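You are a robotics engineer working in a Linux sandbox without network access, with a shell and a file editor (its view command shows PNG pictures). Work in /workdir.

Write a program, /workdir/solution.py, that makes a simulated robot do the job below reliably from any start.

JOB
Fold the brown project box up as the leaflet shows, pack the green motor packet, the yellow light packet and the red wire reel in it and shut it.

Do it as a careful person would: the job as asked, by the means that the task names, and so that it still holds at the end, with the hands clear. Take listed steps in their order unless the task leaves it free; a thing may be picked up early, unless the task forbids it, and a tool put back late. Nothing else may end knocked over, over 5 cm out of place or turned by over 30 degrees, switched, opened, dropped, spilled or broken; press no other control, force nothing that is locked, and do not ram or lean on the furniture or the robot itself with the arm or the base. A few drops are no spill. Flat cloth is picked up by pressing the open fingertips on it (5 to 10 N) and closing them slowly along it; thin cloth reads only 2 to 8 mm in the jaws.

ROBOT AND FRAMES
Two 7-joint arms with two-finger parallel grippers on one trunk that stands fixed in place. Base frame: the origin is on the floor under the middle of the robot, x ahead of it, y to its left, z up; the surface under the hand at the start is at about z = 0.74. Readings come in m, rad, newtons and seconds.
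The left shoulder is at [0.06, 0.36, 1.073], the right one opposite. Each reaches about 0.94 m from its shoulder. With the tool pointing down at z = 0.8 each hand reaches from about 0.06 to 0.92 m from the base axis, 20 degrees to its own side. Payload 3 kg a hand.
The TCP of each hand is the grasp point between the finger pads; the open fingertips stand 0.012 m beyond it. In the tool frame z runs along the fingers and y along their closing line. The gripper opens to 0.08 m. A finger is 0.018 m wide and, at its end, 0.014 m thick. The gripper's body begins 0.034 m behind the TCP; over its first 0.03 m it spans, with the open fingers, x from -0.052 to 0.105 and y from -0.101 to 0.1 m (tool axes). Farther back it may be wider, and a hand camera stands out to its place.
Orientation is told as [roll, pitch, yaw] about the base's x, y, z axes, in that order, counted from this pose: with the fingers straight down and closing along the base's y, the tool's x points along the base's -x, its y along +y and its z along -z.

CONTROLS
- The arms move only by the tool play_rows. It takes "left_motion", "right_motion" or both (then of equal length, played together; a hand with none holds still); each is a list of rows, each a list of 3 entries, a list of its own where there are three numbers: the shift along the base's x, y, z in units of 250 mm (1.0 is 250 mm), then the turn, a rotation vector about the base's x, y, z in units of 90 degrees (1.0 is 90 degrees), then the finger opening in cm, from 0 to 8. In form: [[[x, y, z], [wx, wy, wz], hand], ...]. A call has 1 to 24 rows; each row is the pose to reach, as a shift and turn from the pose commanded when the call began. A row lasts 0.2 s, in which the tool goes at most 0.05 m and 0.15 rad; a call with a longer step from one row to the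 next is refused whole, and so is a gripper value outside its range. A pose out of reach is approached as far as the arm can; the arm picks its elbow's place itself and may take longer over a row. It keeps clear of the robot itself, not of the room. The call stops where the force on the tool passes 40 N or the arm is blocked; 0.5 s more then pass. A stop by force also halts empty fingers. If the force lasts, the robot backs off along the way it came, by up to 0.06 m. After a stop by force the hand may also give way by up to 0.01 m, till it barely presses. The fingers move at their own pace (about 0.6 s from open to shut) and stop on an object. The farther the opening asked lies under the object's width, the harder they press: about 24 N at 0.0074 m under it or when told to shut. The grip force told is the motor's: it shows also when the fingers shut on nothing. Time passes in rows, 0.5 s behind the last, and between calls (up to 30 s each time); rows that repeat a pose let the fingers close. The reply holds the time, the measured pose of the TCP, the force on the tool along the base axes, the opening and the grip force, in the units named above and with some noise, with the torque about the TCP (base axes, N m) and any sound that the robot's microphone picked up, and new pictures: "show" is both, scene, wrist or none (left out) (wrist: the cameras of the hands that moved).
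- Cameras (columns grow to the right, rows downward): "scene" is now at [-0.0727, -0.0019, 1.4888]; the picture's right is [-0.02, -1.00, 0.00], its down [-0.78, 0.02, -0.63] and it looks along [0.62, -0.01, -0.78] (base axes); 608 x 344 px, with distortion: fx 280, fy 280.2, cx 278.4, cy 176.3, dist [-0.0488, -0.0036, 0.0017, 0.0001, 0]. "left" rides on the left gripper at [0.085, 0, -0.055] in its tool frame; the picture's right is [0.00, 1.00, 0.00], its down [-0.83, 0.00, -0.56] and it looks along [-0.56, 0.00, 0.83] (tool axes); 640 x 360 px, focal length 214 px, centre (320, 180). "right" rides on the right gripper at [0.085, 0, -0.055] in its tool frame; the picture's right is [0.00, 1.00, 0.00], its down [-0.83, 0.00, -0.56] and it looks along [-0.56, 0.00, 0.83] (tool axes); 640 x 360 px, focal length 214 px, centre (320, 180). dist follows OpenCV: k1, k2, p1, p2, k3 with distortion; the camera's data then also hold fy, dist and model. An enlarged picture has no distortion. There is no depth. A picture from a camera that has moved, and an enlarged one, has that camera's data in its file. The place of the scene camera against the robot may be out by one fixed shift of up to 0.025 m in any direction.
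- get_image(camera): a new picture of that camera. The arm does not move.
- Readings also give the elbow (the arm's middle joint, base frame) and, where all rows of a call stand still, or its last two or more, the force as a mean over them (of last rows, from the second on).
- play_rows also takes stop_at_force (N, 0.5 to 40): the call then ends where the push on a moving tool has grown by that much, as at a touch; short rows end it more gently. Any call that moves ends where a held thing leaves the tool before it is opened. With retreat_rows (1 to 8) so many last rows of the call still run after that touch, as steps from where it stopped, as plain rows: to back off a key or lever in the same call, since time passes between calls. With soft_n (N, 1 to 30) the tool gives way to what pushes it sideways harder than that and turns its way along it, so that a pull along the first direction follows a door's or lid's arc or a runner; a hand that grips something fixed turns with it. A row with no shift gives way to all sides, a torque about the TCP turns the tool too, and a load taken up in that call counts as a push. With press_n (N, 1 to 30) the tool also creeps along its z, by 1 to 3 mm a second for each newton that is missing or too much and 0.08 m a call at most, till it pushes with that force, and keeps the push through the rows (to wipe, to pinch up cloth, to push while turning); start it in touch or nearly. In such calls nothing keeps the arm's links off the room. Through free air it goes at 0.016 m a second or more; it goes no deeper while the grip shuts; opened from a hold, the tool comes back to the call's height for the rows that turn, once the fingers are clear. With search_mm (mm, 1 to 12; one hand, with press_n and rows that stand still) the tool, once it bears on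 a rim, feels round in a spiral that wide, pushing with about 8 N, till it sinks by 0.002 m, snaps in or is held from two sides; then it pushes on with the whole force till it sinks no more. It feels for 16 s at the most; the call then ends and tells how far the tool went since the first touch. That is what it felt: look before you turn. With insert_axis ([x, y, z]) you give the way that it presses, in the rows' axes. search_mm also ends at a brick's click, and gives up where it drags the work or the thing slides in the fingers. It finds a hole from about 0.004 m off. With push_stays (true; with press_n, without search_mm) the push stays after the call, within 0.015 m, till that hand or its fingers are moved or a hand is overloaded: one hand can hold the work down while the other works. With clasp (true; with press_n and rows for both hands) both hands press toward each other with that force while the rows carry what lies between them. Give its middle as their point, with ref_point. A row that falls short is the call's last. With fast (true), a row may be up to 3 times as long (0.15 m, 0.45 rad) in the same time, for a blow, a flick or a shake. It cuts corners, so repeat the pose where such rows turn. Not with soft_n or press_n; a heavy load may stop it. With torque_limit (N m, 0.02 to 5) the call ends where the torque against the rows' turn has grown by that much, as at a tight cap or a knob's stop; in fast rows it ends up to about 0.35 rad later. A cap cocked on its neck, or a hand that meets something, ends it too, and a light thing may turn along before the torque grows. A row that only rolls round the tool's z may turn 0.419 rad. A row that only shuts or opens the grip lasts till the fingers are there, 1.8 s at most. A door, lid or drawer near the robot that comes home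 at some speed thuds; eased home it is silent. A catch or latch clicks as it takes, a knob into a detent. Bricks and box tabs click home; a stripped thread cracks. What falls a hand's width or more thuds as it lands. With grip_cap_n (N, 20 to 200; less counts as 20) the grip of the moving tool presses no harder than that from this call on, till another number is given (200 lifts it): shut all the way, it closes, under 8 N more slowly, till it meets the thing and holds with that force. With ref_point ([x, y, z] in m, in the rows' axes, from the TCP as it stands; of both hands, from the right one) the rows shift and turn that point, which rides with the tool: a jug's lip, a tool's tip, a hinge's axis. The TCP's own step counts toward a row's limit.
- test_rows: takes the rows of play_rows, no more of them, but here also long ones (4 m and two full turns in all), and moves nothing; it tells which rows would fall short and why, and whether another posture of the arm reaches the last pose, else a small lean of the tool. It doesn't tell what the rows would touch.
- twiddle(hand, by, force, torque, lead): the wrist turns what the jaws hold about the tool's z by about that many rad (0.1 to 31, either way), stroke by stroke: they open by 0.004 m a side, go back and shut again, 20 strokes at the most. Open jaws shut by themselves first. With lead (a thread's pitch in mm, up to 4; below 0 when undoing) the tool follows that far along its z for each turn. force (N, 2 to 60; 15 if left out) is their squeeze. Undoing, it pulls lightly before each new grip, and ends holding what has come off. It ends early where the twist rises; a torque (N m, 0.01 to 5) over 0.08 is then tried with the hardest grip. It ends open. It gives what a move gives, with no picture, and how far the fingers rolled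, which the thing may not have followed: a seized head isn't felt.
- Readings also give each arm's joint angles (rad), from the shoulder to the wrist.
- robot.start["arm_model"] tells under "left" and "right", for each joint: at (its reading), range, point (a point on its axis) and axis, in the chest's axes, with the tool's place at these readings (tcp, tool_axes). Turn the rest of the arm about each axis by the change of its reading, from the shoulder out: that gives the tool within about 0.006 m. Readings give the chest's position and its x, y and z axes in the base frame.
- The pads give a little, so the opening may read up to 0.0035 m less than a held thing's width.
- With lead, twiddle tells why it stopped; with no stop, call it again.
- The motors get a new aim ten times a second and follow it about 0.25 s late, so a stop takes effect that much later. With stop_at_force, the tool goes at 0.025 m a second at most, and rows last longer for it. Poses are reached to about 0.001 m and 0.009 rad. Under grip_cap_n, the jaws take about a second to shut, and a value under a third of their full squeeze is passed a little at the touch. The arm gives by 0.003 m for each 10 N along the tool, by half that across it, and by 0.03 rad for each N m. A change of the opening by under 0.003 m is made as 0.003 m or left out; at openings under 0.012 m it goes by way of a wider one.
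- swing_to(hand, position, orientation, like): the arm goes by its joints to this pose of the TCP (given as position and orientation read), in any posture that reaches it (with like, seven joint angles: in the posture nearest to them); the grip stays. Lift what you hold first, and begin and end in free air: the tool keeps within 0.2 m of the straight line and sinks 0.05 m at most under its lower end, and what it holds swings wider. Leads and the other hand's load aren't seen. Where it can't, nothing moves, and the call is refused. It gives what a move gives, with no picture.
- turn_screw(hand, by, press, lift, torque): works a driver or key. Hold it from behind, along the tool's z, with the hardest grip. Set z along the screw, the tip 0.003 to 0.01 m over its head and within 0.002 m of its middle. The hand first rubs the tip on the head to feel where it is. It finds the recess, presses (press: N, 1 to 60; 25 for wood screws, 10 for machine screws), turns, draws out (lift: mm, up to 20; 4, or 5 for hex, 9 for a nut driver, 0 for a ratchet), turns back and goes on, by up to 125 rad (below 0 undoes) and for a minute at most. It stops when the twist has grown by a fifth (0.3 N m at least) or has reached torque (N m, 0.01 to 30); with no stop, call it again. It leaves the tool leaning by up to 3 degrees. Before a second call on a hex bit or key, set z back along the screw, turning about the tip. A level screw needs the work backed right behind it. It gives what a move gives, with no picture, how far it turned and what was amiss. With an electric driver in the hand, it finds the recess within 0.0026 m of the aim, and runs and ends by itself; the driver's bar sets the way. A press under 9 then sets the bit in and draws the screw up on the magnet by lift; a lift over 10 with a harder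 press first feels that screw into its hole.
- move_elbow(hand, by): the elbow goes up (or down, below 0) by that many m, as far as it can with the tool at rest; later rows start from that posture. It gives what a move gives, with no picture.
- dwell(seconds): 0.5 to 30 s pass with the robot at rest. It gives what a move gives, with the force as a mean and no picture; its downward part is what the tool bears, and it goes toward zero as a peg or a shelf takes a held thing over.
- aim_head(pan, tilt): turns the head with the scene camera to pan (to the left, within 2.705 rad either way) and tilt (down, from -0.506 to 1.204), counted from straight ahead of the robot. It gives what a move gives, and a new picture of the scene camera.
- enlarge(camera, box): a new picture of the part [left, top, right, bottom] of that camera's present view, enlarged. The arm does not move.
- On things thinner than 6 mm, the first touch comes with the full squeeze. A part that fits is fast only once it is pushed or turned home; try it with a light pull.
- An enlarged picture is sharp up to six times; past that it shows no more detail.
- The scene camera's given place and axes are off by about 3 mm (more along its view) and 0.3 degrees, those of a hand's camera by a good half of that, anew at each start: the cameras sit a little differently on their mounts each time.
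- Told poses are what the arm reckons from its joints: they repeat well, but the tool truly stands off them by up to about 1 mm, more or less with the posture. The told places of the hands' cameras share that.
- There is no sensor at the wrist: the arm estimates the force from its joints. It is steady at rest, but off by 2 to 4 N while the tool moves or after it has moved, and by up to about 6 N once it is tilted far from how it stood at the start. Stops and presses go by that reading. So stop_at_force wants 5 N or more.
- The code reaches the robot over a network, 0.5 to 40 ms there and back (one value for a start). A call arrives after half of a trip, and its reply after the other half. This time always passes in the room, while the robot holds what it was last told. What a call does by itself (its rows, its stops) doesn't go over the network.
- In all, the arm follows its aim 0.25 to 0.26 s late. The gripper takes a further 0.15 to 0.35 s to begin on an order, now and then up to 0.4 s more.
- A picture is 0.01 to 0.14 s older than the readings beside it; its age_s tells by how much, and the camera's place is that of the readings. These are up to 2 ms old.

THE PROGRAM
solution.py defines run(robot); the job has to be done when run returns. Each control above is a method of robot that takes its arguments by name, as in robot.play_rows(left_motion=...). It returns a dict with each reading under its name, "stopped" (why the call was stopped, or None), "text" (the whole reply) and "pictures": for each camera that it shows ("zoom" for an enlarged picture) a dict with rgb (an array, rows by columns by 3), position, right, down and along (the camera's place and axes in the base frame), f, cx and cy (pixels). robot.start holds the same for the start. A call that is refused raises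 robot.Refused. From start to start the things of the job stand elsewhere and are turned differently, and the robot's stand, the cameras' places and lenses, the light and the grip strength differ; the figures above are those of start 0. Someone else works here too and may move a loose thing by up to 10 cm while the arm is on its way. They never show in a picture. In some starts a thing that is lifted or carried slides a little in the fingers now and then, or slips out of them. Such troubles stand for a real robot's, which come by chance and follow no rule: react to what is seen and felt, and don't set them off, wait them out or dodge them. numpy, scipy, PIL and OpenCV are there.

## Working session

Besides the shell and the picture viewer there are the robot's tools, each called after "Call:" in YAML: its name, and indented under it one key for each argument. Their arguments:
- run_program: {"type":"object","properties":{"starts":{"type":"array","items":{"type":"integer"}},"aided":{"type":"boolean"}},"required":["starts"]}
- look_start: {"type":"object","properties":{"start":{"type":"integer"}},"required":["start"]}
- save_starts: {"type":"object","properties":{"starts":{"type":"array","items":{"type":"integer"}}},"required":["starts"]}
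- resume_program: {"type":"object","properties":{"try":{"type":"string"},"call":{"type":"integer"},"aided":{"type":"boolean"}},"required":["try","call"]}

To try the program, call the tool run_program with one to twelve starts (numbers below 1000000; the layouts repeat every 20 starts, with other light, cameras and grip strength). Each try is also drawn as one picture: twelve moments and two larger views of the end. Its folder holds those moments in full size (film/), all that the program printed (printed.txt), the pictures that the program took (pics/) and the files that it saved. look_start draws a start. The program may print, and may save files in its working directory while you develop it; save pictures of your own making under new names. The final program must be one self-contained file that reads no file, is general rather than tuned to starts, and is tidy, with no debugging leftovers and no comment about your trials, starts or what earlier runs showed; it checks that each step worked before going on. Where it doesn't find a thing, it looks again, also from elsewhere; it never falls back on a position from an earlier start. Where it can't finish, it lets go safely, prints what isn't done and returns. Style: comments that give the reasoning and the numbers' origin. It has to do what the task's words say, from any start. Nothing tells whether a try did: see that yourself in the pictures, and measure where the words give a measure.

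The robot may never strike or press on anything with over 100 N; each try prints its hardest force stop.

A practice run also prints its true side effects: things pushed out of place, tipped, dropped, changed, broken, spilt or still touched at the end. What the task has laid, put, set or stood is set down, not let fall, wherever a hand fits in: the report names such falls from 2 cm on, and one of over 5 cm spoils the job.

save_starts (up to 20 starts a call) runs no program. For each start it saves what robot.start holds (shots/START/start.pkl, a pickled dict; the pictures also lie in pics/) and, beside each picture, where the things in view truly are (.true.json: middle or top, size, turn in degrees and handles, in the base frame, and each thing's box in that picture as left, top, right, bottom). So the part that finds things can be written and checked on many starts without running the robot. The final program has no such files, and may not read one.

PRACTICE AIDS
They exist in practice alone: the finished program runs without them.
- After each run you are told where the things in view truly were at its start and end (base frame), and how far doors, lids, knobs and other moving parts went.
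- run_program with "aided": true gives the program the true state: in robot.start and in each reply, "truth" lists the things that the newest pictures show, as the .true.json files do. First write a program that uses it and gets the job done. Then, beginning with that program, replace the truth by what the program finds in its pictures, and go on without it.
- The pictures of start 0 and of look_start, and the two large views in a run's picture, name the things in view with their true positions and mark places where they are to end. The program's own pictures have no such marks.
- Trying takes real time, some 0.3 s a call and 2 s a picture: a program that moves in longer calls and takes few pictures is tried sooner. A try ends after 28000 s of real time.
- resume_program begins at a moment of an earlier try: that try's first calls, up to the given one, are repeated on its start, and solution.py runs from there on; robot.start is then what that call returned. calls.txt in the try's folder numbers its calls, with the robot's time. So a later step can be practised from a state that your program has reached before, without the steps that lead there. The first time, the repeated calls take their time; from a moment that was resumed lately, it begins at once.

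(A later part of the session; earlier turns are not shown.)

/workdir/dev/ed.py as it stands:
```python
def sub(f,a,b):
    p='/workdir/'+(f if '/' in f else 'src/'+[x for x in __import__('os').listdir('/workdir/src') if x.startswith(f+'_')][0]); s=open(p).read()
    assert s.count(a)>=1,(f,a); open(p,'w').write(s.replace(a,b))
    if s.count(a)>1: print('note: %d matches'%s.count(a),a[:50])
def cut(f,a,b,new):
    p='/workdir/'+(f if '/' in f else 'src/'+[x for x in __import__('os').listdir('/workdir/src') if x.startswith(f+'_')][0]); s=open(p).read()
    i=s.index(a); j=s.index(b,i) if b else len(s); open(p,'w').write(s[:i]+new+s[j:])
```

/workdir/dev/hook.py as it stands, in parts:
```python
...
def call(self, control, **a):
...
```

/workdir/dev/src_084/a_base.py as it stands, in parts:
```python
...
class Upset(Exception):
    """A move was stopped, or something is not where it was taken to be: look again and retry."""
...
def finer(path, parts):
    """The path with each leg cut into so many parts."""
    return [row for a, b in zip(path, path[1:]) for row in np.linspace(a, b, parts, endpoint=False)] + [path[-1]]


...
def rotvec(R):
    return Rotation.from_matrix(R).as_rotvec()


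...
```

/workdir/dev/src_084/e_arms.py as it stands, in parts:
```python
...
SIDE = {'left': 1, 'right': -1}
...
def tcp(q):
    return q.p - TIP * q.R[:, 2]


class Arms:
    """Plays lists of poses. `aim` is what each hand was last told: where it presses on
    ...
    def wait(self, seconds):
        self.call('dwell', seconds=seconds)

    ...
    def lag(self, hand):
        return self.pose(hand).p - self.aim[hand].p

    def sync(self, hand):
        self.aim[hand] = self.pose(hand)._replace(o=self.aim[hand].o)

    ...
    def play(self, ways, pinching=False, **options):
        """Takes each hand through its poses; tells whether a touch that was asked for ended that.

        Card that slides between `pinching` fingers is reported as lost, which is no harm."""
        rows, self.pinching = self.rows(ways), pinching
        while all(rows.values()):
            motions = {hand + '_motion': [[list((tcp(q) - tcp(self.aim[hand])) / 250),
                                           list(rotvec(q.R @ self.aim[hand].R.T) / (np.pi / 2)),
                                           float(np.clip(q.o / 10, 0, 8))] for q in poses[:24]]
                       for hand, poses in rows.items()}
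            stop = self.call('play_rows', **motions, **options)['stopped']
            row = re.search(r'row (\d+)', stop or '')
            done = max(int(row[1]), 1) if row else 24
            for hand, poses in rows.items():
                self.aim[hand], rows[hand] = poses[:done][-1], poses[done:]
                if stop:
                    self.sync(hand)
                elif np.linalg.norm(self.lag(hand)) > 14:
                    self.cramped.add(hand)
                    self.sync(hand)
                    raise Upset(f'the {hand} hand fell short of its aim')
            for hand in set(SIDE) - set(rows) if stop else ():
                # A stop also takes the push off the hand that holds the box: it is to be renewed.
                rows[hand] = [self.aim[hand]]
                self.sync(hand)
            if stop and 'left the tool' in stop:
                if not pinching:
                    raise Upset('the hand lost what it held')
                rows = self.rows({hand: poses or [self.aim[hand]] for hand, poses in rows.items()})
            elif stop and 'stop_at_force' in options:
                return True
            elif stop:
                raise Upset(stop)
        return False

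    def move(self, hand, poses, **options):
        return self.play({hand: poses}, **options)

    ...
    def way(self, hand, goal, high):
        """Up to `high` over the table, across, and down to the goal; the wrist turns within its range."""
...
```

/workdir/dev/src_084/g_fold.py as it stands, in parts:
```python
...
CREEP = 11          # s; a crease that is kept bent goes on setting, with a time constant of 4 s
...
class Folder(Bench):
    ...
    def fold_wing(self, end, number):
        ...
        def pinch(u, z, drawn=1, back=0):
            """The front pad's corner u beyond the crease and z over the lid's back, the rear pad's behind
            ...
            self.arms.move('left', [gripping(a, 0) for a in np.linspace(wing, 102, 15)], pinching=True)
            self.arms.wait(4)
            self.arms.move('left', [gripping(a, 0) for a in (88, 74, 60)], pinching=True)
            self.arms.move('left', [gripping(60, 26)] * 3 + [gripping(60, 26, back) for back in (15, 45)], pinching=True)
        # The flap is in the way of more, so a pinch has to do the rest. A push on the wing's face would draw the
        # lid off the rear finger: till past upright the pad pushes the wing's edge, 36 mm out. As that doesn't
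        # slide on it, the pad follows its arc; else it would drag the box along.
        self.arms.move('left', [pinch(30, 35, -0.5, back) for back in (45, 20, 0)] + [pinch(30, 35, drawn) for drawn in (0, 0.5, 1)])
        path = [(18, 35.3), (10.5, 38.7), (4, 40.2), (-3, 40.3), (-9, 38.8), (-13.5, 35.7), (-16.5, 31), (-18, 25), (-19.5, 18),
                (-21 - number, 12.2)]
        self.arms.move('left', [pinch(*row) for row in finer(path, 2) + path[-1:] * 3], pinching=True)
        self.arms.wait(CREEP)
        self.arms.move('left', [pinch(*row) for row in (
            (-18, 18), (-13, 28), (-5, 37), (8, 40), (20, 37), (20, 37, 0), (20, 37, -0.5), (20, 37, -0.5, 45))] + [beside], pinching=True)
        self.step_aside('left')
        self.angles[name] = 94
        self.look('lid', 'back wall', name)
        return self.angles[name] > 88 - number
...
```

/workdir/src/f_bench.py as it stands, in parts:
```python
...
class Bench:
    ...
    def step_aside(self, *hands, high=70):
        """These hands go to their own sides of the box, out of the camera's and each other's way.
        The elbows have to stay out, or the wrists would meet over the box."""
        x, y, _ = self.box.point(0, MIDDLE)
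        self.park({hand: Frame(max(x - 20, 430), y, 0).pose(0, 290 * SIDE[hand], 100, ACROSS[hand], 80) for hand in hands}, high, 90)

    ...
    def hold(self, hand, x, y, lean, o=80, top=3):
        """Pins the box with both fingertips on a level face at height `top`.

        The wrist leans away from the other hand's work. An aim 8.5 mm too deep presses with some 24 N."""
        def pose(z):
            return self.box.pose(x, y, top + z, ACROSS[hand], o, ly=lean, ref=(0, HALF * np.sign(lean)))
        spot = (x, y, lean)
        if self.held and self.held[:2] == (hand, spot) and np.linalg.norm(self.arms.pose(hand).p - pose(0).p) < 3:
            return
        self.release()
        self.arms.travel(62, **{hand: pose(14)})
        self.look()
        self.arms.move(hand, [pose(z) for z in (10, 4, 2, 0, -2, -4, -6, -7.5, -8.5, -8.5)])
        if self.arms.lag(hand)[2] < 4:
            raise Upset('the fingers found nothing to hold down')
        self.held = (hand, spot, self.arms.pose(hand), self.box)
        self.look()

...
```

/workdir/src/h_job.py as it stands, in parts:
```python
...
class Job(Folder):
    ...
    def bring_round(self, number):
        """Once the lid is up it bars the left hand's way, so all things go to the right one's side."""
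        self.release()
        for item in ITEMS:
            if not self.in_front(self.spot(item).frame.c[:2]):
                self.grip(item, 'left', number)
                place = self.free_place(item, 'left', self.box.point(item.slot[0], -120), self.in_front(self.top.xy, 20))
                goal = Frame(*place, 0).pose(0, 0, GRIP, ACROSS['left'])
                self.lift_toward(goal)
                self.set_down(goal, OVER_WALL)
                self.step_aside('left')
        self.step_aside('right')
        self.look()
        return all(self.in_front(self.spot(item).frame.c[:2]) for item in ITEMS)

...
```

```bash
cd /workdir; W=200 dev/lg 087 16 "== fold the far wing" "== fold the flap" | sed 's/ l\[.*//'; W=200 dev/lg 087 1002 "== fold the near wing" "== fold the far wing" | sed 's/ l\[.*//'; W=200 dev/lg 087 17 "== fold the far wing" "== fold the flap" | sed 's/ l\[.*//'; W=200 dev/lg 087 18 "== fold the far wing" "== fold the flap" | sed 's/ l\[.*//'
```

```text
#254 t492 == fold the far wing
#255 t496     l 140,200,125 o50 F-1,1,0 r 0,-47,51 o79 F0,-1,24 WT86 BW47 Li16 nBE90 nW92 fBE90
#256 t500     l 105,113,90 o3 F-2,0,1 r 0,-47,51 o79 F1,-2,24 BW47 Li16 nBE90 nW92 fBE90
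#257 t504     l 80,95,99 o3 F2,2,0 r 0,-47,51 o79 F1,-2,24 BW47 Li16 nBE90 nW92 fBE90 fW102
#258 t508     l 80,94,99 o3 F1,3,-1 r 0,-47,51 o79 F1,-2,24 BW47 Li15 nBE90 nW92 fBE90 fW102
#259 t510     l 96,96,98 o3 F-2,1,-2 r 0,-47,51 o79 F1,-2,24 BW47 Li16 nBE90 nW92 fBE90 fW60
#260 t512     l 103,102,142 o26 F0,0,0 r 0,-47,51 o79 F0,-2,25 BW47 Li16 nBE90 nW92 fBE90 fW57
#261 t516     l 98,69,117 o61 F1,1,0 r 0,-46,51 o79 F0,-1,25 BW47 Li22 nBE90 nW92 fBE90 fW57
#262 t520 STOP row 21 (left hand): the held thing left the tool; the commanded pose is now the measured one l 71,73,115 o13 F0,1,1 r 1,-46,51 o79 F-1,0,2
#262 t520     l 71,73,115 o13 F0,1,1 r 1,-46,51 o79 F-1,0,2 BW47 Li22 nBE90 nW92 fBE90 fW154
#263 t521     l 71,74,115 o13 F0,1,1 r 1,-46,51 o79 F0,-1,26 BW47 Li22 nBE90 nW92 fBE90 fW154
#264 t532     l 71,74,115 o13 F0,1,1 r 1,-46,51 o79 F0,-1,26 BW47 Li22 nBE90 nW92 fBE90 fW154
#265 t538     l 138,203,124 o50 F0,1,1 r 1,-46,51 o79 F0,-1,25 BW48 Li22 nBE90 nW92 fBE90 fW86
#266 t540     l -20,334,99 o80 F-1,1,0 r 1,-46,51 o79 F1,0,25 BW47 Li16 nBE90 nW92 fBE90 fW86
#267 t540 look box 487,-90 y0.5 e[-0.2  0.2] 0.5 sh0.82 mis90 Li=16/16 BW=48/47 fW=90/86 | BW47 Li16 nBE90 nW92 fBE90 fW86
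#267 t540 == fold the flap
#216 t404 == fold the near wing
#217 t407     l -14,334,100 o79 F-1,0,0 r 1,-46,51 o80 F0,0,26 WT84 IW94 BW48 Li16 nBE91 fBE90
#219 t411     l -140,200,125 o50 F0,1,0 r 1,-46,51 o80 F1,1,26 WT84 IW94 BW48 Li16 nBE91 fBE90
#220 t416     l -105,112,91 o3 F-2,1,0 r 1,-46,51 o80 F0,0,26 WT85 IW94 BW48 Li16 nBE91 fBE90
#221 t419     l -80,93,99 o3 F-2,0,-3 r 1,-46,51 o80 F0,0,26 WT85 IW94 BW48 Li16 nBE91 nW102 fBE90
#222 t424     l -80,94,99 o3 F-1,0,-3 r 1,-46,51 o80 F0,0,26 WT85 IW94 BW48 Li16 nBE91 nW102 fBE90
#223 t425     l -95,96,99 o3 F2,0,-1 r 1,-46,51 o80 F0,0,25 WT85 IW94 BW48 Li17 nBE91 nW60 fBE90
#224 t427     l -103,100,142 o26 F-1,1,-3 r 1,-46,51 o80 F0,-1,27 WT85 IW94 BW48 Li16 nBE91 nW58 fBE90
#225 t432     l -97,67,117 o61 F-1,2,0 r 1,-46,51 o80 F-1,0,27 WT85 IW94 BW48 Li20 nBE91 nW58 fBE90
#226 t437 STOP row 21 (left hand): the held thing left the tool; the commanded pose is now the measured one l -72,71,115 o13 F0,2,0 r 0,-46,51 o80 F1,2,3
#226 t437     l -72,71,115 o13 F0,2,0 r 0,-46,51 o80 F1,2,3 WT85 IW94 BW48 Li21 nBE91 nW155 fBE90
#227 t438     l -72,70,115 o13 F-2,1,1 r 0,-46,51 o80 F-1,1,30 BW48 Li21 nBE91 nW155 fBE90
#228 t449     l -71,71,115 o13 F-1,1,1 r 0,-46,51 o80 F1,2,28 BW48 Li21 nBE91 nW155 fBE90
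#229 t455     l -126,176,125 o51 F-1,0,-1 r 0,-46,50 o80 F1,1,27 BW48 Li21 nBE91 nW87 fBE90
#230 t457     l -140,200,125 o51 F-1,-1,-1 r 0,-46,50 o80 F1,1,27 BW48 Li21 nBE91 nW87 fBE90
#231 t459     l -16,335,100 o80 F-2,1,-1 r 0,-46,50 o80 F1,2,28 BW48 Li16 nBE91 nW87 fBE90
#232 t462     l 122,490,240 o80 F-1,1,-1 r 0,-46,50 o80 F1,1,27 BW48 Li16 nBE91 nW87 fBE90
#237 t469     l -16,335,100 o80 F0,1,-2 r 0,-46,50 o80 F1,1,27 BW48 Li16 nBE91 nW87 fBE90
#238 t469 look box 488,-92 y1.4 e[0.7 0.4] 0.4 sh0.82 mis91 Li=16/16 BW=48/48 nW=86/87 | BW48 Li16 nBE91 nW87 fBE90
#238 t469 PRINT Not yet able to fold the near wing.
#239 t472     l -15,335,100 o80 F0,2,-2 r 0,-46,50 o80 F0,1,28 BW48 Li16 nBE91 nW87 fBE90
#241 t475     l -141,200,125 o50 F1,1,0 r 0,-46,50 o80 F1,1,27 BW48 Li16 nBE91 nW87 fBE90
#242 t481     l -99,89,114 o61 F0,3,1 r 0,-46,50 o80 F1,1,27 BW48 Li18 nBE91 nW87 fBE90
#243 t481     l -98,67,116 o61 F-1,4,-1 r 0,-45,50 o80 F1,1,27 BW48 Li20 nBE91 nW87 fBE90
#244 t487     l -71,71,115 o12 F-3,1,-1 r 0,-46,50 o80 F1,1,26 BW48 Li21 nBE91 nW157 fBE90
#245 t498     l -70,71,115 o12 F-2,2,-1 r 1,-46,51 o80 F1,1,26 BW48 Li21 nBE90 nW157 fBE90
#246 t503     l -128,175,125 o50 F-1,1,-1 r 1,-46,51 o80 F0,1,27 BW48 Li21 nBE90 nW89 fBE90
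#247 t506     l -141,200,125 o50 F-1,1,-1 r 1,-47,51 o80 F0,1,26 BW48 Li21 nBE90 nW89 fBE90
#248 t508     l -14,335,100 o80 F-1,0,0 r 1,-46,51 o80 F0,1,26 BW48 Li16 nBE90 nW89 fBE90
#249 t511     l 121,490,240 o80 F-1,0,0 r 1,-46,51 o80 F0,1,26 BW48 Li16 nBE90 nW89 fBE90
#254 t518     l -15,335,100 o80 F-1,1,-1 r 1,-46,51 o80 F0,1,27 IW86 BW47 Li16 nBE90 nW89 fBE90
#255 t518 look box 488,-92 y1.3 e[1. 0.] 0.3 sh0.82 mis78 Li=16/16 BW=48/47 nW=88/89 | IW86 BW47 Li16 nBE90 nW89 fBE90
#255 t518 == fold the far wing
#251 t492 == fold the far wing
#252 t496     l 141,199,125 o50 F-2,2,0 r 1,-48,51 o80 F0,1,23 WT83 IW96 BW48 Li16 nBE91 nW95 fBE92
#253 t501     l 108,111,89 o3 F0,-1,2 r 1,-48,51 o80 F0,0,24 WT83 IW96 BW48 Li17 nBE91 nW95 fBE92
#254 t505     l 80,92,98 o3 F-5,-1,-1 r 0,-48,51 o80 F-2,0,24 WT83 IW96 BW48 Li20 nBE91 nW95 fBE92 fW101
#255 t509     l 80,92,98 o3 F-4,-1,0 r 0,-48,51 o80 F-1,0,24 WT83 IW96 BW48 Li20 nBE91 nW95 fBE92 fW101
#256 t511     l 96,94,97 o3 F0,0,1 r 0,-49,51 o80 F-1,0,24 WT83 IW96 BW48 Li19 nBE91 nW95 fBE92 fW60
#257 t513     l 104,98,141 o26 F-2,0,1 r 0,-48,51 o80 F-1,1,23 WT83 IW96 BW48 Li16 nBE91 nW95 fBE92 fW57
#258 t516     l 98,65,115 o61 F-1,2,2 r 0,-48,51 o80 F-1,0,24 WT83 IW96 BW48 Li20 nBE91 nW95 fBE92 fW57
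#259 t521 STOP row 20 (left hand): the held thing left the tool; the commanded pose is now the measured one l 73,71,113 o15 F-1,1,2 r 3,-48,51 o80 F-1,0,4
#259 t521     l 73,71,113 o15 F-1,1,2 r 3,-48,51 o80 F-1,0,4 WT83 IW96 BW48 Li22 nBE91 nW95 fBE92 fW152
#260 t522     l 74,69,115 o13 F1,1,1 r 2,-48,51 o80 F-1,0,26 WT83 IW96 BW48 Li22 nBE91 nW95 fBE92 fW154
#261 t534     l 73,69,115 o13 F0,1,1 r 2,-48,51 o80 F-1,0,26 WT83 IW96 BW48 Li22 nBE91 nW95 fBE92 fW154
#262 t539     l 142,198,126 o50 F-2,-1,0 r 2,-48,51 o80 F-1,2,26 WT83 IW96 BW48 Li22 nBE91 nW95 fBE92 fW88
#263 t541     l -13,332,101 o80 F-2,-1,-1 r 2,-48,51 o80 F-1,1,26 WT83 IW96 BW48 Li16 nBE91 nW95 fBE92 fW88
#264 t541 look box 525,-47 y0.6 e[ 0.7 -1.2] -0.4 sh0.84 mis87 Li=18/16 BW=48/48 fW=89/88 | WT83 IW96 BW48 Li16 nBE91 nW95 fBE92 fW88
#264 t541 == fold the flap
#258 t502 == fold the far wing
#259 t505     l 138,202,125 o50 F0,1,0 r 1,-47,51 o80 F-1,-1,22 BW47 Li16 nBE90 nW93 fBE92
#260 t510     l 105,114,91 o3 F0,0,0 r 1,-47,50 o80 F0,0,21 BW47 Li17 nBE90 nW93 fBE92
#261 t514     l 80,95,100 o3 F3,2,1 r 1,-47,50 o80 F0,0,21 BW47 Li17 nBE90 nW93 fBE92 fW102
#262 t518     l 80,96,100 o3 F3,3,1 r 1,-46,50 o80 F0,0,21 BW47 Li17 nBE90 nW93 fBE92 fW102
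#263 t520     l 95,98,99 o3 F-3,1,2 r 1,-47,50 o80 F0,0,21 BW47 Li17 nBE90 nW93 fBE92 fW60
#264 t523     l 104,103,142 o26 F0,0,0 r 1,-47,50 o80 F1,0,21 BW47 Li17 nBE90 nW93 fBE92 fW57
#265 t526     l 97,69,117 o61 F0,2,2 r 1,-47,50 o80 F0,-2,21 BW47 Li21 nBE90 nW93 fBE92 fW57
#266 t531     l 71,73,115 o13 F-1,2,0 r 1,-47,50 o80 F0,-1,21 BW47 Li22 nBE90 nW93 fBE92 fW154
#267 t542     l 71,73,115 o13 F-1,2,0 r 1,-47,50 o80 F0,-1,21 BW47 Li22 nBE90 nW93 fBE92 fW154
#268 t547     l 139,202,125 o50 F0,0,1 r 1,-47,50 o80 F1,0,20 IW86 BW48 Li22 nBE90 nW93 fBE92 fW92
#269 t549     l -20,335,99 o80 F0,0,0 r 1,-47,50 o80 F0,-1,20 IW86 BW48 Li17 nBE90 nW93 fBE92 fW92
#270 t549 look box 524,-56 y0.5 e[0.2 0.1] 0.5 sh0.83 mis100 Li=15/17 BW=50/48 fW=96/92 | IW86 BW48 Li17 nBE90 nW93 fBE92 fW92
#270 t549 == fold the flap
```

```bash
cd /workdir; cp -r src dev/src_087; cat > /tmp/p.py <<'E'
exec(open('/workdir/dev/ed.py').read())
cut('e','''        rows, self.pinching = self.rows(ways), pinching
''','''    def move(self''','''        rows, self.pinching = self.rows(ways), pinching
        ends = {**self.aim, **{hand: way[-1] for hand, way in ways.items()}}
        losses = 0
        while all(rows.values()):
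            motions = {hand + '_motion': [[list((tcp(q) - tcp(self.aim[hand])) / 250),
                                           list(rotvec(q.R @ self.aim[hand].R.T) / (np.pi / 2)),
                                           float(np.clip(q.o / 10, 0, 8))] for q in poses[:24]]
                       for hand, poses in rows.items()}
            stop = self.call('play_rows', **motions, **options)['stopped']
            row = re.search(r'row (\\d+)', stop or '')
            done = max(int(row[1]), 1) if row else 24
            for hand, poses in rows.items():
                self.aim[hand], rows[hand] = poses[:done][-1], poses[done:]
                if not stop and np.linalg.norm(self.lag(hand)) > 14:
                    self.cramped.add(hand)
                    self.sync(hand)
                    raise Upset(f'the {hand} hand fell short of its aim')
            if stop:
                for hand in SIDE:
                    self.sync(hand)
                if 'left the tool' not in stop:
                    if 'stop_at_force' in options:
                        return True
                    raise Upset(stop)
                losses += 1
                if not pinching or losses > 8:
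                    raise Upset('the hand lost what it held')
                # A stop also takes the push off the hand that holds the box, so both go on to their ends.
                rows = self.rows({hand: rows.get(hand) or [ends[hand]] for hand in SIDE})
        return False

''')
sub('f','''        if self.held and self.held[:2] == (hand, spot) and np.linalg.norm(self.arms.pose(hand).p - pose(0).p) < 3:
            return
''','''        if (self.held and self.held[:2] == (hand, spot) and self.arms.lag(hand)[2] > 4
                and np.linalg.norm(self.arms.pose(hand).p - pose(0).p) < 3):
            return
''')
E
python3 /tmp/p.py
cat > dev/x7.py <<'E'

_mv = Arms.move
def mv(self, hand, poses, **k):
    if len(poses) == 9 and k.get('pinching') and hand == 'left':
        for a, b in zip([self.aim[hand]] + poses, poses):
            _mv(self, hand, [b], **k)
        return False
    return _mv(self, hand, poses, **k)
Arms.move = mv
E
ls runs/087_start16/state*; dev/build "from=087_start16:far wing" "until=fold the flap" v=1 extra=x7.py
```

```text
runs/087_start16/state_000_find_the_blank_and_the_things.b64
runs/087_start16/state_024_clear_the_table_round_the_blank.b64
runs/087_start16/state_067_turn_the_blank.b64
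runs/087_start16/state_088_fold_the_far_side.b64
runs/087_start16/state_100_fold_the_near_side.b64
runs/087_start16/state_109_fold_the_near_front_ear.b64
runs/087_start16/state_116_fold_the_far_front_ear.b64
runs/087_start16/state_123_raise_the_front_wall.b64
runs/087_start16/state_139_lock_the_front_wall.b64
runs/087_start16/state_154_fold_the_near_back_ear.b64
runs/087_start16/state_171_fold_the_far_back_ear.b64
runs/087_start16/state_178_bring_the_things_round_to_the_front.b64
runs/087_start16/state_219_raise_the_back_wall.b64
runs/087_start16/state_233_fold_the_near_wing.b64
runs/087_start16/state_254_fold_the_far_wing.b64
runs/087_start16/state_267_fold_the_flap.b64
runs/087_start16/state_281_pack_the_green_motor_packet.b64
runs/087_start16/state_304_pack_the_yellow_light_packet.b64
runs/087_start16/state_326_pack_the_red_wire_reel.b64
runs/087_start16/state_348_see_that_all_is_packed.b64
runs/087_start16/state_351_shut_the_box.b64
/workdir/runs/087_start16/state_254_fold_the_far_wing.b64
1627 lines
```

Call:
resume_program:
  try: "087_start16"
  call: 254
  aided: true

```text
start 16: the program ran to its end; ended at 545 s after 21 calls; force stops 0; side effects: hk box roll is still touched; picture: runs/088_start16/film.png
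truly, at the start (base frame, m): brown project box middle [0.428, -0.052, 0.741], turned -81.0 degrees; green motor packet middle [0.332, 0.134, 0.75], turned -93.0 degrees; brown project box inside top [0.43, -0.051, 0.743], turned -81.0 degrees; yellow light packet middle [0.48, 0.144, 0.749], turned 69.0 degrees; red wire reel middle [0.433, -0.294, 0.75], turned 100.0 degrees; brown project box right back ear middle [0.522, -0.148, 0.741], turned to 0.0 degrees (shut 90.0, open 0.0); brown project box right side middle [0.445, -0.161, 0.741], turned to 0.0 degrees (shut 90.0, open 0.0); brown project box right lid wing middle [0.595, -0.126, 0.741], turned to 0.0 degrees (shut 90.0, open 0.0); brown project box right front ear middle [0.366, -0.173, 0.741], turned to -0.0 degrees (shut 90.0, open 0.0); brown project box left lid wing middle [0.564, 0.071, 0.741], turned to 0.0 degrees (shut 90.0, open 0.0); brown project box back wall middle [0.505, -0.039, 0.741], turned to -0.0 degrees (shut 90.0, open 0.0); brown project box left back ear middle [0.487, 0.07, 0.741], turned to 0.0 degrees (shut 90.0, open 0.0); brown project box lid middle [0.577, -0.028, 0.741], turned to -0.0 degrees (shut 90.0, open 0.0); brown project box front wall middle [0.351, -0.064, 0.741], turned to -0.0 degrees (shut 90.0, open 0.0); brown project box wall top middle [0.326, -0.068, 0.741], turned to -0.0 degrees (shut 90.0, open 0.0); brown project box lid flap middle [0.645, -0.017, 0.741], turned to 0.0 degrees (shut 90.0, open 0.0)
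truly, at the end (base frame, m): brown project box middle [0.487, -0.09, 0.742], turned 1.0 degrees; green motor packet middle [0.525, -0.208, 0.75], turned -90.0 degrees; brown project box inside top [0.487, -0.088, 0.743], turned 1.0 degrees; yellow light packet middle [0.432, -0.208, 0.749], turned 90.0 degrees; red wire reel middle [0.431, -0.317, 0.75], turned 55.0 degrees; brown project box wall top middle [0.487, -0.143, 0.785], turned to 87.6 degrees (shut 90.0, open 0.0); brown project box inner wall middle [0.487, -0.14, 0.764], turned to 91.4 degrees (shut 90.0, open 0.0); brown project box front wall middle [0.487, -0.147, 0.763], turned to 89.4 degrees (shut 90.0, open 0.0); brown project box right side middle [0.575, -0.089, 0.763], turned to 91.6 degrees (shut 90.0, open 0.0); brown project box left side middle [0.398, -0.091, 0.763], turned to 90.5 degrees (shut 90.0, open 0.0); brown project box right back ear middle [0.55, -0.036, 0.763], turned to 90.0 degrees (shut 90.0, open 0.0); brown project box left back ear middle [0.422, -0.037, 0.763], turned to 90.1 degrees (shut 90.0, open 0.0); brown project box back wall middle [0.486, -0.019, 0.758], turned to 47.4 degrees (shut 90.0, open 0.0); brown project box lid middle [0.486, 0.019, 0.82], turned to 16.2 degrees (shut 90.0, open 0.0); brown project box right lid wing middle [0.571, 0.007, 0.829], turned to 87.8 degrees (shut 90.0, open 0.0); brown project box left lid wing middle [0.402, 0.005, 0.829], turned to 92.0 degrees (shut 90.0, open 0.0)
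truly, parts that move: brown project box right back ear turns from 90 (shut) to 0 (open) degrees: 0 at the start, -32.6 to 158.6 on the way, 90 at the end; brown project box right side turns from 90 (shut) to 0 (open) degrees: 0 at the start, 0 to 149.5 on the way, 91.6 at the end; brown project box right lid wing turns from 90 (shut) to 0 (open) degrees: 0 at the start, -0.1 to 155.1 on the way, 87.8 at the end; brown project box right front ear turns from 90 (shut) to 0 (open) degrees: -0 at the start, -32 to 154.9 on the way, 89.6 at the end; brown project box left lid wing turns from 90 (shut) to 0 (open) degrees: 0 at the start, 0 to 154.1 on the way, 92 at the end; brown project box back wall turns from 90 (shut) to 0 (open) degrees: -0 at the start, -0.4 to 90.5 on the way, 47.4 at the end; brown project box left back ear turns from 90 (shut) to 0 (open) degrees: 0 at the start, -28.9 to 155.7 on the way, 90.1 at the end; brown project box lid turns from 90 (shut) to 0 (open) degrees: -0 at the start, -0 to 35.3 on the way, 16.2 at the end
```

```bash
cd /workdir; W=200 dev/lg 088 16 "== fold the far wing" | sed 's/ l\[.*//'
```

```text
#254 t492 == fold the far wing
#255 t494     l 139,200,125 o50 F-1,1,0 r 0,-47,51 o79 F0,-1,25 BW47 Li16 nBE90 nW92 fBE90 
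#256 t499     l 106,113,90 o3 F0,-1,1 r 0,-47,51 o79 F0,-1,24 BW47 Li16 nBE90 nW92 fBE90 
#257 t503     l 80,94,99 o3 F2,0,0 r 0,-47,51 o79 F0,-2,24 BW47 Li16 nBE90 nW92 fBE90 fW102 
#258 t507     l 80,94,100 o3 F1,0,0 r 0,-47,51 o79 F0,-1,24 BW47 Li16 nBE90 nW92 fBE90 fW102 
#259 t509     l 96,96,98 o3 F1,1,2 r 1,-47,51 o79 F0,-1,24 BW47 Li16 nBE90 nW92 fBE90 fW60 
#260 t511     l 104,101,142 o26 F0,0,0 r 1,-47,51 o79 F1,-1,23 BW47 Li16 nBE90 nW92 fBE90 fW58 
#261 t514     l 98,69,117 o61 F0,3,-1 r 1,-47,51 o79 F0,0,25 BW47 Li21 nBE90 nW92 fBE90 fW58 
#262 t519 STOP row 22 (left hand): the held thing left the tool; the commanded pose is now the measured one l 72,72,115 o13 F1,0,1 r 1,-46,51 o79 F2,0,1
#262 t519     l 72,72,115 o13 F1,0,1 r 1,-46,51 o79 F2,0,1 BW47 Li21 nBE90 nW92 fBE90 fW155 
#263 t520     l 72,72,116 o13 F0,0,1 r 1,-47,51 o79 F1,0,26 BW47 Li21 nBE90 nW92 fBE90 fW155 
#264 t532     l 72,72,116 o13 F0,0,2 r 1,-47,51 o79 F1,0,26 BW47 Li21 nBE90 nW92 fBE90 fW155 
#265 t533     l 71,72,115 o20 F1,2,0 r 1,-47,51 o79 F1,0,26 BW47 Li22 nBE90 nW92 fBE90 fW139 
#266 t534     l 71,68,116 o33 F1,1,0 r 1,-47,51 o79 F0,0,27 BW47 Li21 nBE90 nW92 fBE90 fW119 
#267 t535     l 75,65,116 o46 F1,2,-1 r 1,-47,51 o79 F0,-1,26 BW47 Li21 nBE90 nW92 fBE90 fW99 
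#268 t536     l 80,65,116 o58 F0,2,1 r 1,-47,51 o79 F1,0,26 BW47 Li20 nBE90 nW92 fBE90 fW88 
#269 t538     l 88,67,117 o62 F0,1,1 r 1,-47,51 o79 F1,0,26 BW47 Li20 nBE90 nW92 fBE90 fW88 
#270 t538     l 89,110,107 o62 F1,0,1 r 1,-46,51 o79 F1,0,26 BW47 Li17 nBE90 nW92 fBE90 fW88 
#271 t540     l 89,128,95 o62 F0,0,-1 r 1,-47,51 o79 F1,0,26 BW47 Li16 nBE90 nW92 fBE90 fW88 
#272 t541     l 113,152,125 o62 F1,1,0 r 1,-46,51 o79 F1,0,25 BW47 Li16 nBE90 nW92 fBE90 fW88 
#273 t543     l 141,199,125 o50 F-1,1,0 r 1,-46,51 o79 F1,0,25 BW48 Li16 nBE90 nW92 fBE90 fW88 
#274 t545     l -14,334,100 o80 F0,1,0 r 1,-47,51 o79 F0,-1,25 BW47 Li16 nBE90 nW92 fBE90 fW88 
#275 t545 look box 486,-90 y0.5 e[-0.6  0.2] -0.5 sh0.83 mis79 Li=16/16 BW=48/47 fW=90/88 | BW47 Li16 nBE90 nW92 fBE90 fW88
#275 t545 END box 486,-90 y0.5 e[-0.6  0.2] -0.5 BW47 Li16 nBE90 nW92 fBE90 fW88
```

```bash
cd /workdir; cat > /tmp/p.py <<'E'
exec(open('/workdir/dev/ed.py').read())
cut('g','''        path = [(18, 35.3)''','''        self.step_aside('left')
        self.angles[name] = 94''','''        path = [(18, 35.3), (10.5, 38.7), (4, 40.2), (-3, 40.3), (-9, 38.8), (-13.5, 35.7), (-17, 31), (-20.5, 25), (-24, 18),
                (-27, 12.2)]
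        self.arms.move('left', [pinch(*row) for row in finer(path, 2) + path[-1:] * 3], pinching=True)
        self.arms.wait(CREEP)
        # The pad leaves well outside that arc: a crease keeps up to 10 degrees that it is dragged back by.
        self.arms.move('left', [pinch(*row) for row in (
            (-25, 18), (-21, 28), (-16, 38), (-8, 44), (8, 46), (20, 44), (20, 44, 0), (20, 44, -0.5), (20, 44, -0.5, 45))]
            + [beside], pinching=True)
''')
E
python3 /tmp/p.py; sed -i 's/len(poses) == 9 /len(poses) == 10 /' dev/x7.py;  dev/build "from=087_start16:far wing" "until=fold the flap" v=1 extra=x7.py
```

```text
/workdir/runs/087_start16/state_254_fold_the_far_wing.b64
1629 lines
```

Call:
resume_program:
  try: "087_start16"
  call: 254
  aided: true

```text
start 16: the program ran to its end; ended at 550 s after 22 calls; force stops 0; side effects: hk box roll is still touched; picture: runs/089_start16/film.png
truly, at the start (base frame, m): brown project box middle [0.428, -0.052, 0.741], turned -81.0 degrees; green motor packet middle [0.332, 0.134, 0.75], turned -93.0 degrees; brown project box inside top [0.43, -0.051, 0.743], turned -81.0 degrees; yellow light packet middle [0.48, 0.144, 0.749], turned 69.0 degrees; red wire reel middle [0.433, -0.294, 0.75], turned 100.0 degrees; brown project box right back ear middle [0.522, -0.148, 0.741], turned to 0.0 degrees (shut 90.0, open 0.0); brown project box right side middle [0.445, -0.161, 0.741], turned to 0.0 degrees (shut 90.0, open 0.0); brown project box right lid wing middle [0.595, -0.126, 0.741], turned to 0.0 degrees (shut 90.0, open 0.0); brown project box right front ear middle [0.366, -0.173, 0.741], turned to -0.0 degrees (shut 90.0, open 0.0); brown project box left lid wing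 middle [0.564, 0.071, 0.741], turned to 0.0 degrees (shut 90.0, open 0.0); brown project box back wall middle [0.505, -0.039, 0.741], turned to -0.0 degrees (shut 90.0, open 0.0); brown project box left back ear middle [0.487, 0.07, 0.741], turned to 0.0 degrees (shut 90.0, open 0.0); brown project box lid middle [0.577, -0.028, 0.741], turned to -0.0 degrees (shut 90.0, open 0.0); brown project box front wall middle [0.351, -0.064, 0.741], turned to -0.0 degrees (shut 90.0, open 0.0); brown project box wall top middle [0.326, -0.068, 0.741], turned to -0.0 degrees (shut 90.0, open 0.0); brown project box lid flap middle [0.645, -0.017, 0.741], turned to 0.0 degrees (shut 90.0, open 0.0)
truly, at the end (base frame, m): brown project box middle [0.482, -0.09, 0.742], turned -2.0 degrees; green motor packet middle [0.525, -0.208, 0.75], turned -90.0 degrees; brown project box inside top [0.482, -0.088, 0.744], turned -2.0 degrees; yellow light packet middle [0.432, -0.208, 0.749], turned 90.0 degrees; red wire reel middle [0.431, -0.317, 0.75], turned 55.0 degrees; brown project box wall top middle [0.48, -0.144, 0.785], turned to 89.1 degrees (shut 90.0, open 0.0); brown project box inner wall middle [0.48, -0.14, 0.763], turned to 89.9 degrees (shut 90.0, open 0.0); brown project box front wall middle [0.48, -0.147, 0.763], turned to 89.3 degrees (shut 90.0, open 0.0); brown project box right side middle [0.571, -0.094, 0.764], turned to 91.6 degrees (shut 90.0, open 0.0); brown project box left side middle [0.393, -0.087, 0.764], turned to 90.5 degrees (shut 90.0, open 0.0); brown project box right back ear middle [0.548, -0.039, 0.763], turned to 90.0 degrees (shut 90.0, open 0.0); brown project box back wall middle [0.485, -0.019, 0.759], turned to 47.3 degrees (shut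 90.0, open 0.0); brown project box left back ear middle [0.42, -0.035, 0.764], turned to 90.1 degrees (shut 90.0, open 0.0); brown project box lid middle [0.486, 0.018, 0.821], turned to 16.2 degrees (shut 90.0, open 0.0); brown project box right lid wing middle [0.569, 0.002, 0.83], turned to 92.7 degrees (shut 90.0, open 0.0); brown project box left lid wing middle [0.402, 0.008, 0.83], turned to 92.0 degrees (shut 90.0, open 0.0)
truly, parts that move: brown project box right back ear turns from 90 (shut) to 0 (open) degrees: 0 at the start, 0 to 90.1 on the way, 90 at the end; brown project box right side turns from 90 (shut) to 0 (open) degrees: 0 at the start, 0 to 91.7 on the way, 91.6 at the end; brown project box right lid wing turns from 90 (shut) to 0 (open) degrees: 0 at the start, 0 to 158.9 on the way, 92.7 at the end; brown project box right front ear turns from 90 (shut) to 0 (open) degrees: -0 at the start, -0 to -0 on the way, -0 at the end; brown project box left lid wing turns from 90 (shut) to 0 (open) degrees: 0 at the start, 0 to 92.1 on the way, 92 at the end; brown project box back wall turns from 90 (shut) to 0 (open) degrees: -0 at the start, -0 to 67.1 on the way, 47.3 at the end; brown project box left back ear turns from 90 (shut) to 0 (open) degrees: 0 at the start, 0 to 90.2 on the way, 90.1 at the end; brown project box lid turns from 90 (shut) to 0 (open) degrees: -0 at the start, -0 to 20.9 on the way, 16.2 at the end
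```

```bash
cd /workdir; W=200 dev/lg 089 16 "== fold the far wing" | sed 's/ l\[.*//' | tail -17
```

```text
#262 t519 STOP row 17 (left hand): the held thing left the tool; the commanded pose is now the measured one l 73,70,115 o22 F1,0,2 r 8,-46,51 o79 F0,-1,2
#262 t519     l 73,70,115 o22 F1,0,2 r 8,-46,51 o79 F0,-1,2 BW66 Li20 nBE90 nW92 fBE90 fW135 
#263 t522     l 67,76,115 o13 F1,0,1 r 8,-46,51 o79 F-1,-1,26 BW64 Li21 nBE90 nW92 fBE90 fW159 
#264 t533     l 67,76,115 o13 F0,0,1 r 8,-46,51 o79 F-1,-1,26 BW64 Li21 nBE90 nW92 fBE90 fW159 
#265 t534     l 69,73,115 o18 F1,2,0 r 8,-46,51 o79 F-1,-1,26 BW64 Li20 nBE90 nW92 fBE90 fW147 
#266 t538     l 73,70,115 o28 F0,1,0 r 8,-46,51 o79 F0,0,26 BW64 Li20 nBE90 nW92 fBE90 fW128 
#267 t539     l 72,67,115 o41 F0,0,0 r 8,-47,51 o79 F-1,-1,26 BW64 Li21 nBE90 nW92 fBE90 fW107 
#268 t540     l 75,65,115 o50 F0,0,-1 r 8,-46,51 o79 F0,-1,26 BW65 Li20 nBE90 nW92 fBE90 fW93 
#269 t541     l 82,67,116 o63 F1,2,0 r 8,-47,51 o79 F-1,-1,26 BW65 Li19 nBE90 nW92 fBE90 fW93 
#270 t542     l 90,68,117 o66 F0,1,0 r 8,-46,51 o79 F0,-1,26 BW65 Li20 nBE90 nW92 fBE90 fW93 
#271 t543     l 87,112,108 o66 F-1,0,-1 r 8,-46,51 o79 F-1,-1,27 BW50 Li17 nBE90 nW92 fBE90 fW93 
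#272 t544     l 87,131,97 o66 F-1,1,0 r 8,-47,51 o79 F1,0,26 BW48 Li16 nBE90 nW92 fBE90 fW93 
#273 t545     l 110,156,127 o66 F0,1,0 r 8,-46,51 o79 F0,0,26 BW48 Li16 nBE90 nW92 fBE90 fW93 
#274 t547     l 135,208,125 o50 F-1,0,0 r 8,-46,51 o79 F0,0,25 BW48 Li16 nBE90 nW92 fBE90 fW93 
#275 t550     l -26,334,101 o79 F-1,1,-1 r 8,-46,51 o79 F0,1,25 BW47 Li16 nBE90 nW92 fBE90 fW93 
#276 t550 look box 483,-91 y-2.3 e[ 0.6 -0.7] -0.3 TILT1 sh0.82 mis87 Li=18/16 BW=48/47 fW=92/93 | BW47 Li16 nBE90 nW92 fBE90 fW93
#276 t550 END box 483,-91 y-2.3 e[ 0.6 -0.7] -0.3 TILT1 BW47 Li16 nBE90 nW92 fBE90 fW93
```

```bash
cd /workdir; cat > /tmp/p.py <<'E'
exec(open('/workdir/dev/ed.py').read())
sub('g','''(-13.5, 35.7), (-17, 31), (-20.5, 25), (-24, 18),
                (-27, 12.2)]''','''(-13.5, 35.7), (-16.5, 31), (-18, 25), (-19.5, 18),
                (-21, 9.5 - number / 2)]''')
sub('g','(-25, 18), (-21, 28), (-16, 38), (-8, 44)','(-19.5, 18), (-18, 28), (-15, 38), (-8, 44)')
E
python3 /tmp/p.py; dev/build "from=087_start16:far wing" "until=fold the flap" v=1
```

```text
/workdir/runs/087_start16/state_254_fold_the_far_wing.b64
1620 lines
```

Call:
resume_program:
  try: "087_start16"
  call: 254
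  aided: true

```text
start 16: the program ran to its end; ended at 540 s after 12 calls; force stops 0; side effects: hk box roll is still touched; picture: runs/090_start16/film.png
truly, at the start (base frame, m): brown project box middle [0.428, -0.052, 0.741], turned -81.0 degrees; green motor packet middle [0.332, 0.134, 0.75], turned -93.0 degrees; brown project box inside top [0.43, -0.051, 0.743], turned -81.0 degrees; yellow light packet middle [0.48, 0.144, 0.749], turned 69.0 degrees; red wire reel middle [0.433, -0.294, 0.75], turned 100.0 degrees; brown project box right back ear middle [0.522, -0.148, 0.741], turned to 0.0 degrees (shut 90.0, open 0.0); brown project box right side middle [0.445, -0.161, 0.741], turned to 0.0 degrees (shut 90.0, open 0.0); brown project box right lid wing middle [0.595, -0.126, 0.741], turned to 0.0 degrees (shut 90.0, open 0.0); brown project box right front ear middle [0.366, -0.173, 0.741], turned to -0.0 degrees (shut 90.0, open 0.0); brown project box left lid wing middle [0.564, 0.071, 0.741], turned to 0.0 degrees (shut 90.0, open 0.0); brown project box back wall middle [0.505, -0.039, 0.741], turned to -0.0 degrees (shut 90.0, open 0.0); brown project box left back ear middle [0.487, 0.07, 0.741], turned to 0.0 degrees (shut 90.0, open 0.0); brown project box lid middle [0.577, -0.028, 0.741], turned to -0.0 degrees (shut 90.0, open 0.0); brown project box front wall middle [0.351, -0.064, 0.741], turned to -0.0 degrees (shut 90.0, open 0.0); brown project box wall top middle [0.326, -0.068, 0.741], turned to -0.0 degrees (shut 90.0, open 0.0); brown project box lid flap middle [0.645, -0.017, 0.741], turned to 0.0 degrees (shut 90.0, open 0.0)
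truly, at the end (base frame, m): brown project box middle [0.487, -0.089, 0.742], turned 1.0 degrees; green motor packet middle [0.525, -0.208, 0.75], turned -90.0 degrees; brown project box inside top [0.487, -0.088, 0.743], turned 1.0 degrees; yellow light packet middle [0.432, -0.208, 0.749], turned 90.0 degrees; red wire reel middle [0.431, -0.317, 0.75], turned 55.0 degrees; brown project box wall top middle [0.488, -0.143, 0.785], turned to 87.0 degrees (shut 90.0, open 0.0); brown project box inner wall middle [0.488, -0.139, 0.764], turned to 92.1 degrees (shut 90.0, open 0.0); brown project box front wall middle [0.488, -0.146, 0.763], turned to 89.4 degrees (shut 90.0, open 0.0); brown project box right side middle [0.576, -0.088, 0.763], turned to 91.6 degrees (shut 90.0, open 0.0); brown project box left side middle [0.399, -0.091, 0.763], turned to 90.5 degrees (shut 90.0, open 0.0); brown project box right back ear middle [0.551, -0.035, 0.763], turned to 90.0 degrees (shut 90.0, open 0.0); brown project box left back ear middle [0.422, -0.037, 0.763], turned to 90.2 degrees (shut 90.0, open 0.0); brown project box back wall middle [0.486, -0.018, 0.758], turned to 47.4 degrees (shut 90.0, open 0.0); brown project box lid middle [0.486, 0.019, 0.82], turned to 16.2 degrees (shut 90.0, open 0.0); brown project box right lid wing middle [0.569, 0.007, 0.829], turned to 96.2 degrees (shut 90.0, open 0.0); brown project box left lid wing middle [0.402, 0.005, 0.829], turned to 92.0 degrees (shut 90.0, open 0.0)
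truly, parts that move: brown project box right back ear turns from 90 (shut) to 0 (open) degrees: 0 at the start, 0 to 90.1 on the way, 90 at the end; brown project box right side turns from 90 (shut) to 0 (open) degrees: 0 at the start, 0 to 91.7 on the way, 91.6 at the end; brown project box right lid wing turns from 90 (shut) to 0 (open) degrees: 0 at the start, 0 to 160.6 on the way, 96.2 at the end; brown project box right front ear turns from 90 (shut) to 0 (open) degrees: -0 at the start, -0 to -0 on the way, -0 at the end; brown project box left lid wing turns from 90 (shut) to 0 (open) degrees: 0 at the start, 0 to 92.1 on the way, 92 at the end; brown project box back wall turns from 90 (shut) to 0 (open) degrees: -0 at the start, -0 to 66.9 on the way, 47.4 at the end; brown project box left back ear turns from 90 (shut) to 0 (open) degrees: 0 at the start, 0 to 90.2 on the way, 90.2 at the end; brown project box lid turns from 90 (shut) to 0 (open) degrees: -0 at the start, -0 to 22.6 on the way, 16.2 at the end
```

```bash
cd /workdir; W=200 dev/lg 090 16 "== fold the far wing" | sed 's/ l\[.*//' | tail -10
```

```text
#258 t507     l 81,94,99 o3 F0,1,1 r 0,-47,51 o79 F1,0,25 BW48 Li16 nBE90 nW92 fBE90 fW102 
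#259 t509     l 95,96,98 o3 F0,1,1 r 0,-47,51 o79 F0,-1,25 BW48 Li16 nBE90 nW92 fBE90 fW60 
#260 t511     l 104,101,141 o26 F0,0,0 r 0,-47,51 o79 F0,-1,25 BW48 Li16 nBE90 nW92 fBE90 fW57 
#261 t515     l 98,68,116 o61 F0,2,1 r 0,-47,51 o79 F2,-2,26 BW67 Li20 nBE90 nW92 fBE90 fW57 
#262 t520     l 72,73,115 o10 F0,1,1 r 1,-47,51 o79 F1,-3,25 BW65 Li23 nBE90 nW92 fBE90 fW160 
#263 t532     l 72,72,115 o10 F0,1,2 r 1,-48,51 o79 F1,-2,25 BW65 Li23 nBE90 nW92 fBE90 fW161 
#264 t537     l 140,199,125 o50 F0,0,-1 r 1,-48,51 o79 F0,-2,24 BW48 Li16 nBE90 nW92 fBE90 fW96 
#265 t540     l -14,334,101 o80 F0,1,-1 r 1,-48,51 o79 F0,-2,25 BW47 Li16 nBE90 nW92 fBE90 fW96 
#266 t540 look box 487,-89 y0.8 e[ 0.3 -0.5] -0.2 sh0.80 mis76 Li=16/16 BW=48/47 fW=99/96 | BW47 Li16 nBE90 nW92 fBE90 fW96
#266 t540 END box 487,-89 y0.8 e[ 0.3 -0.5] -0.2 BW47 Li16 nBE90 nW92 fBE90 fW96
```

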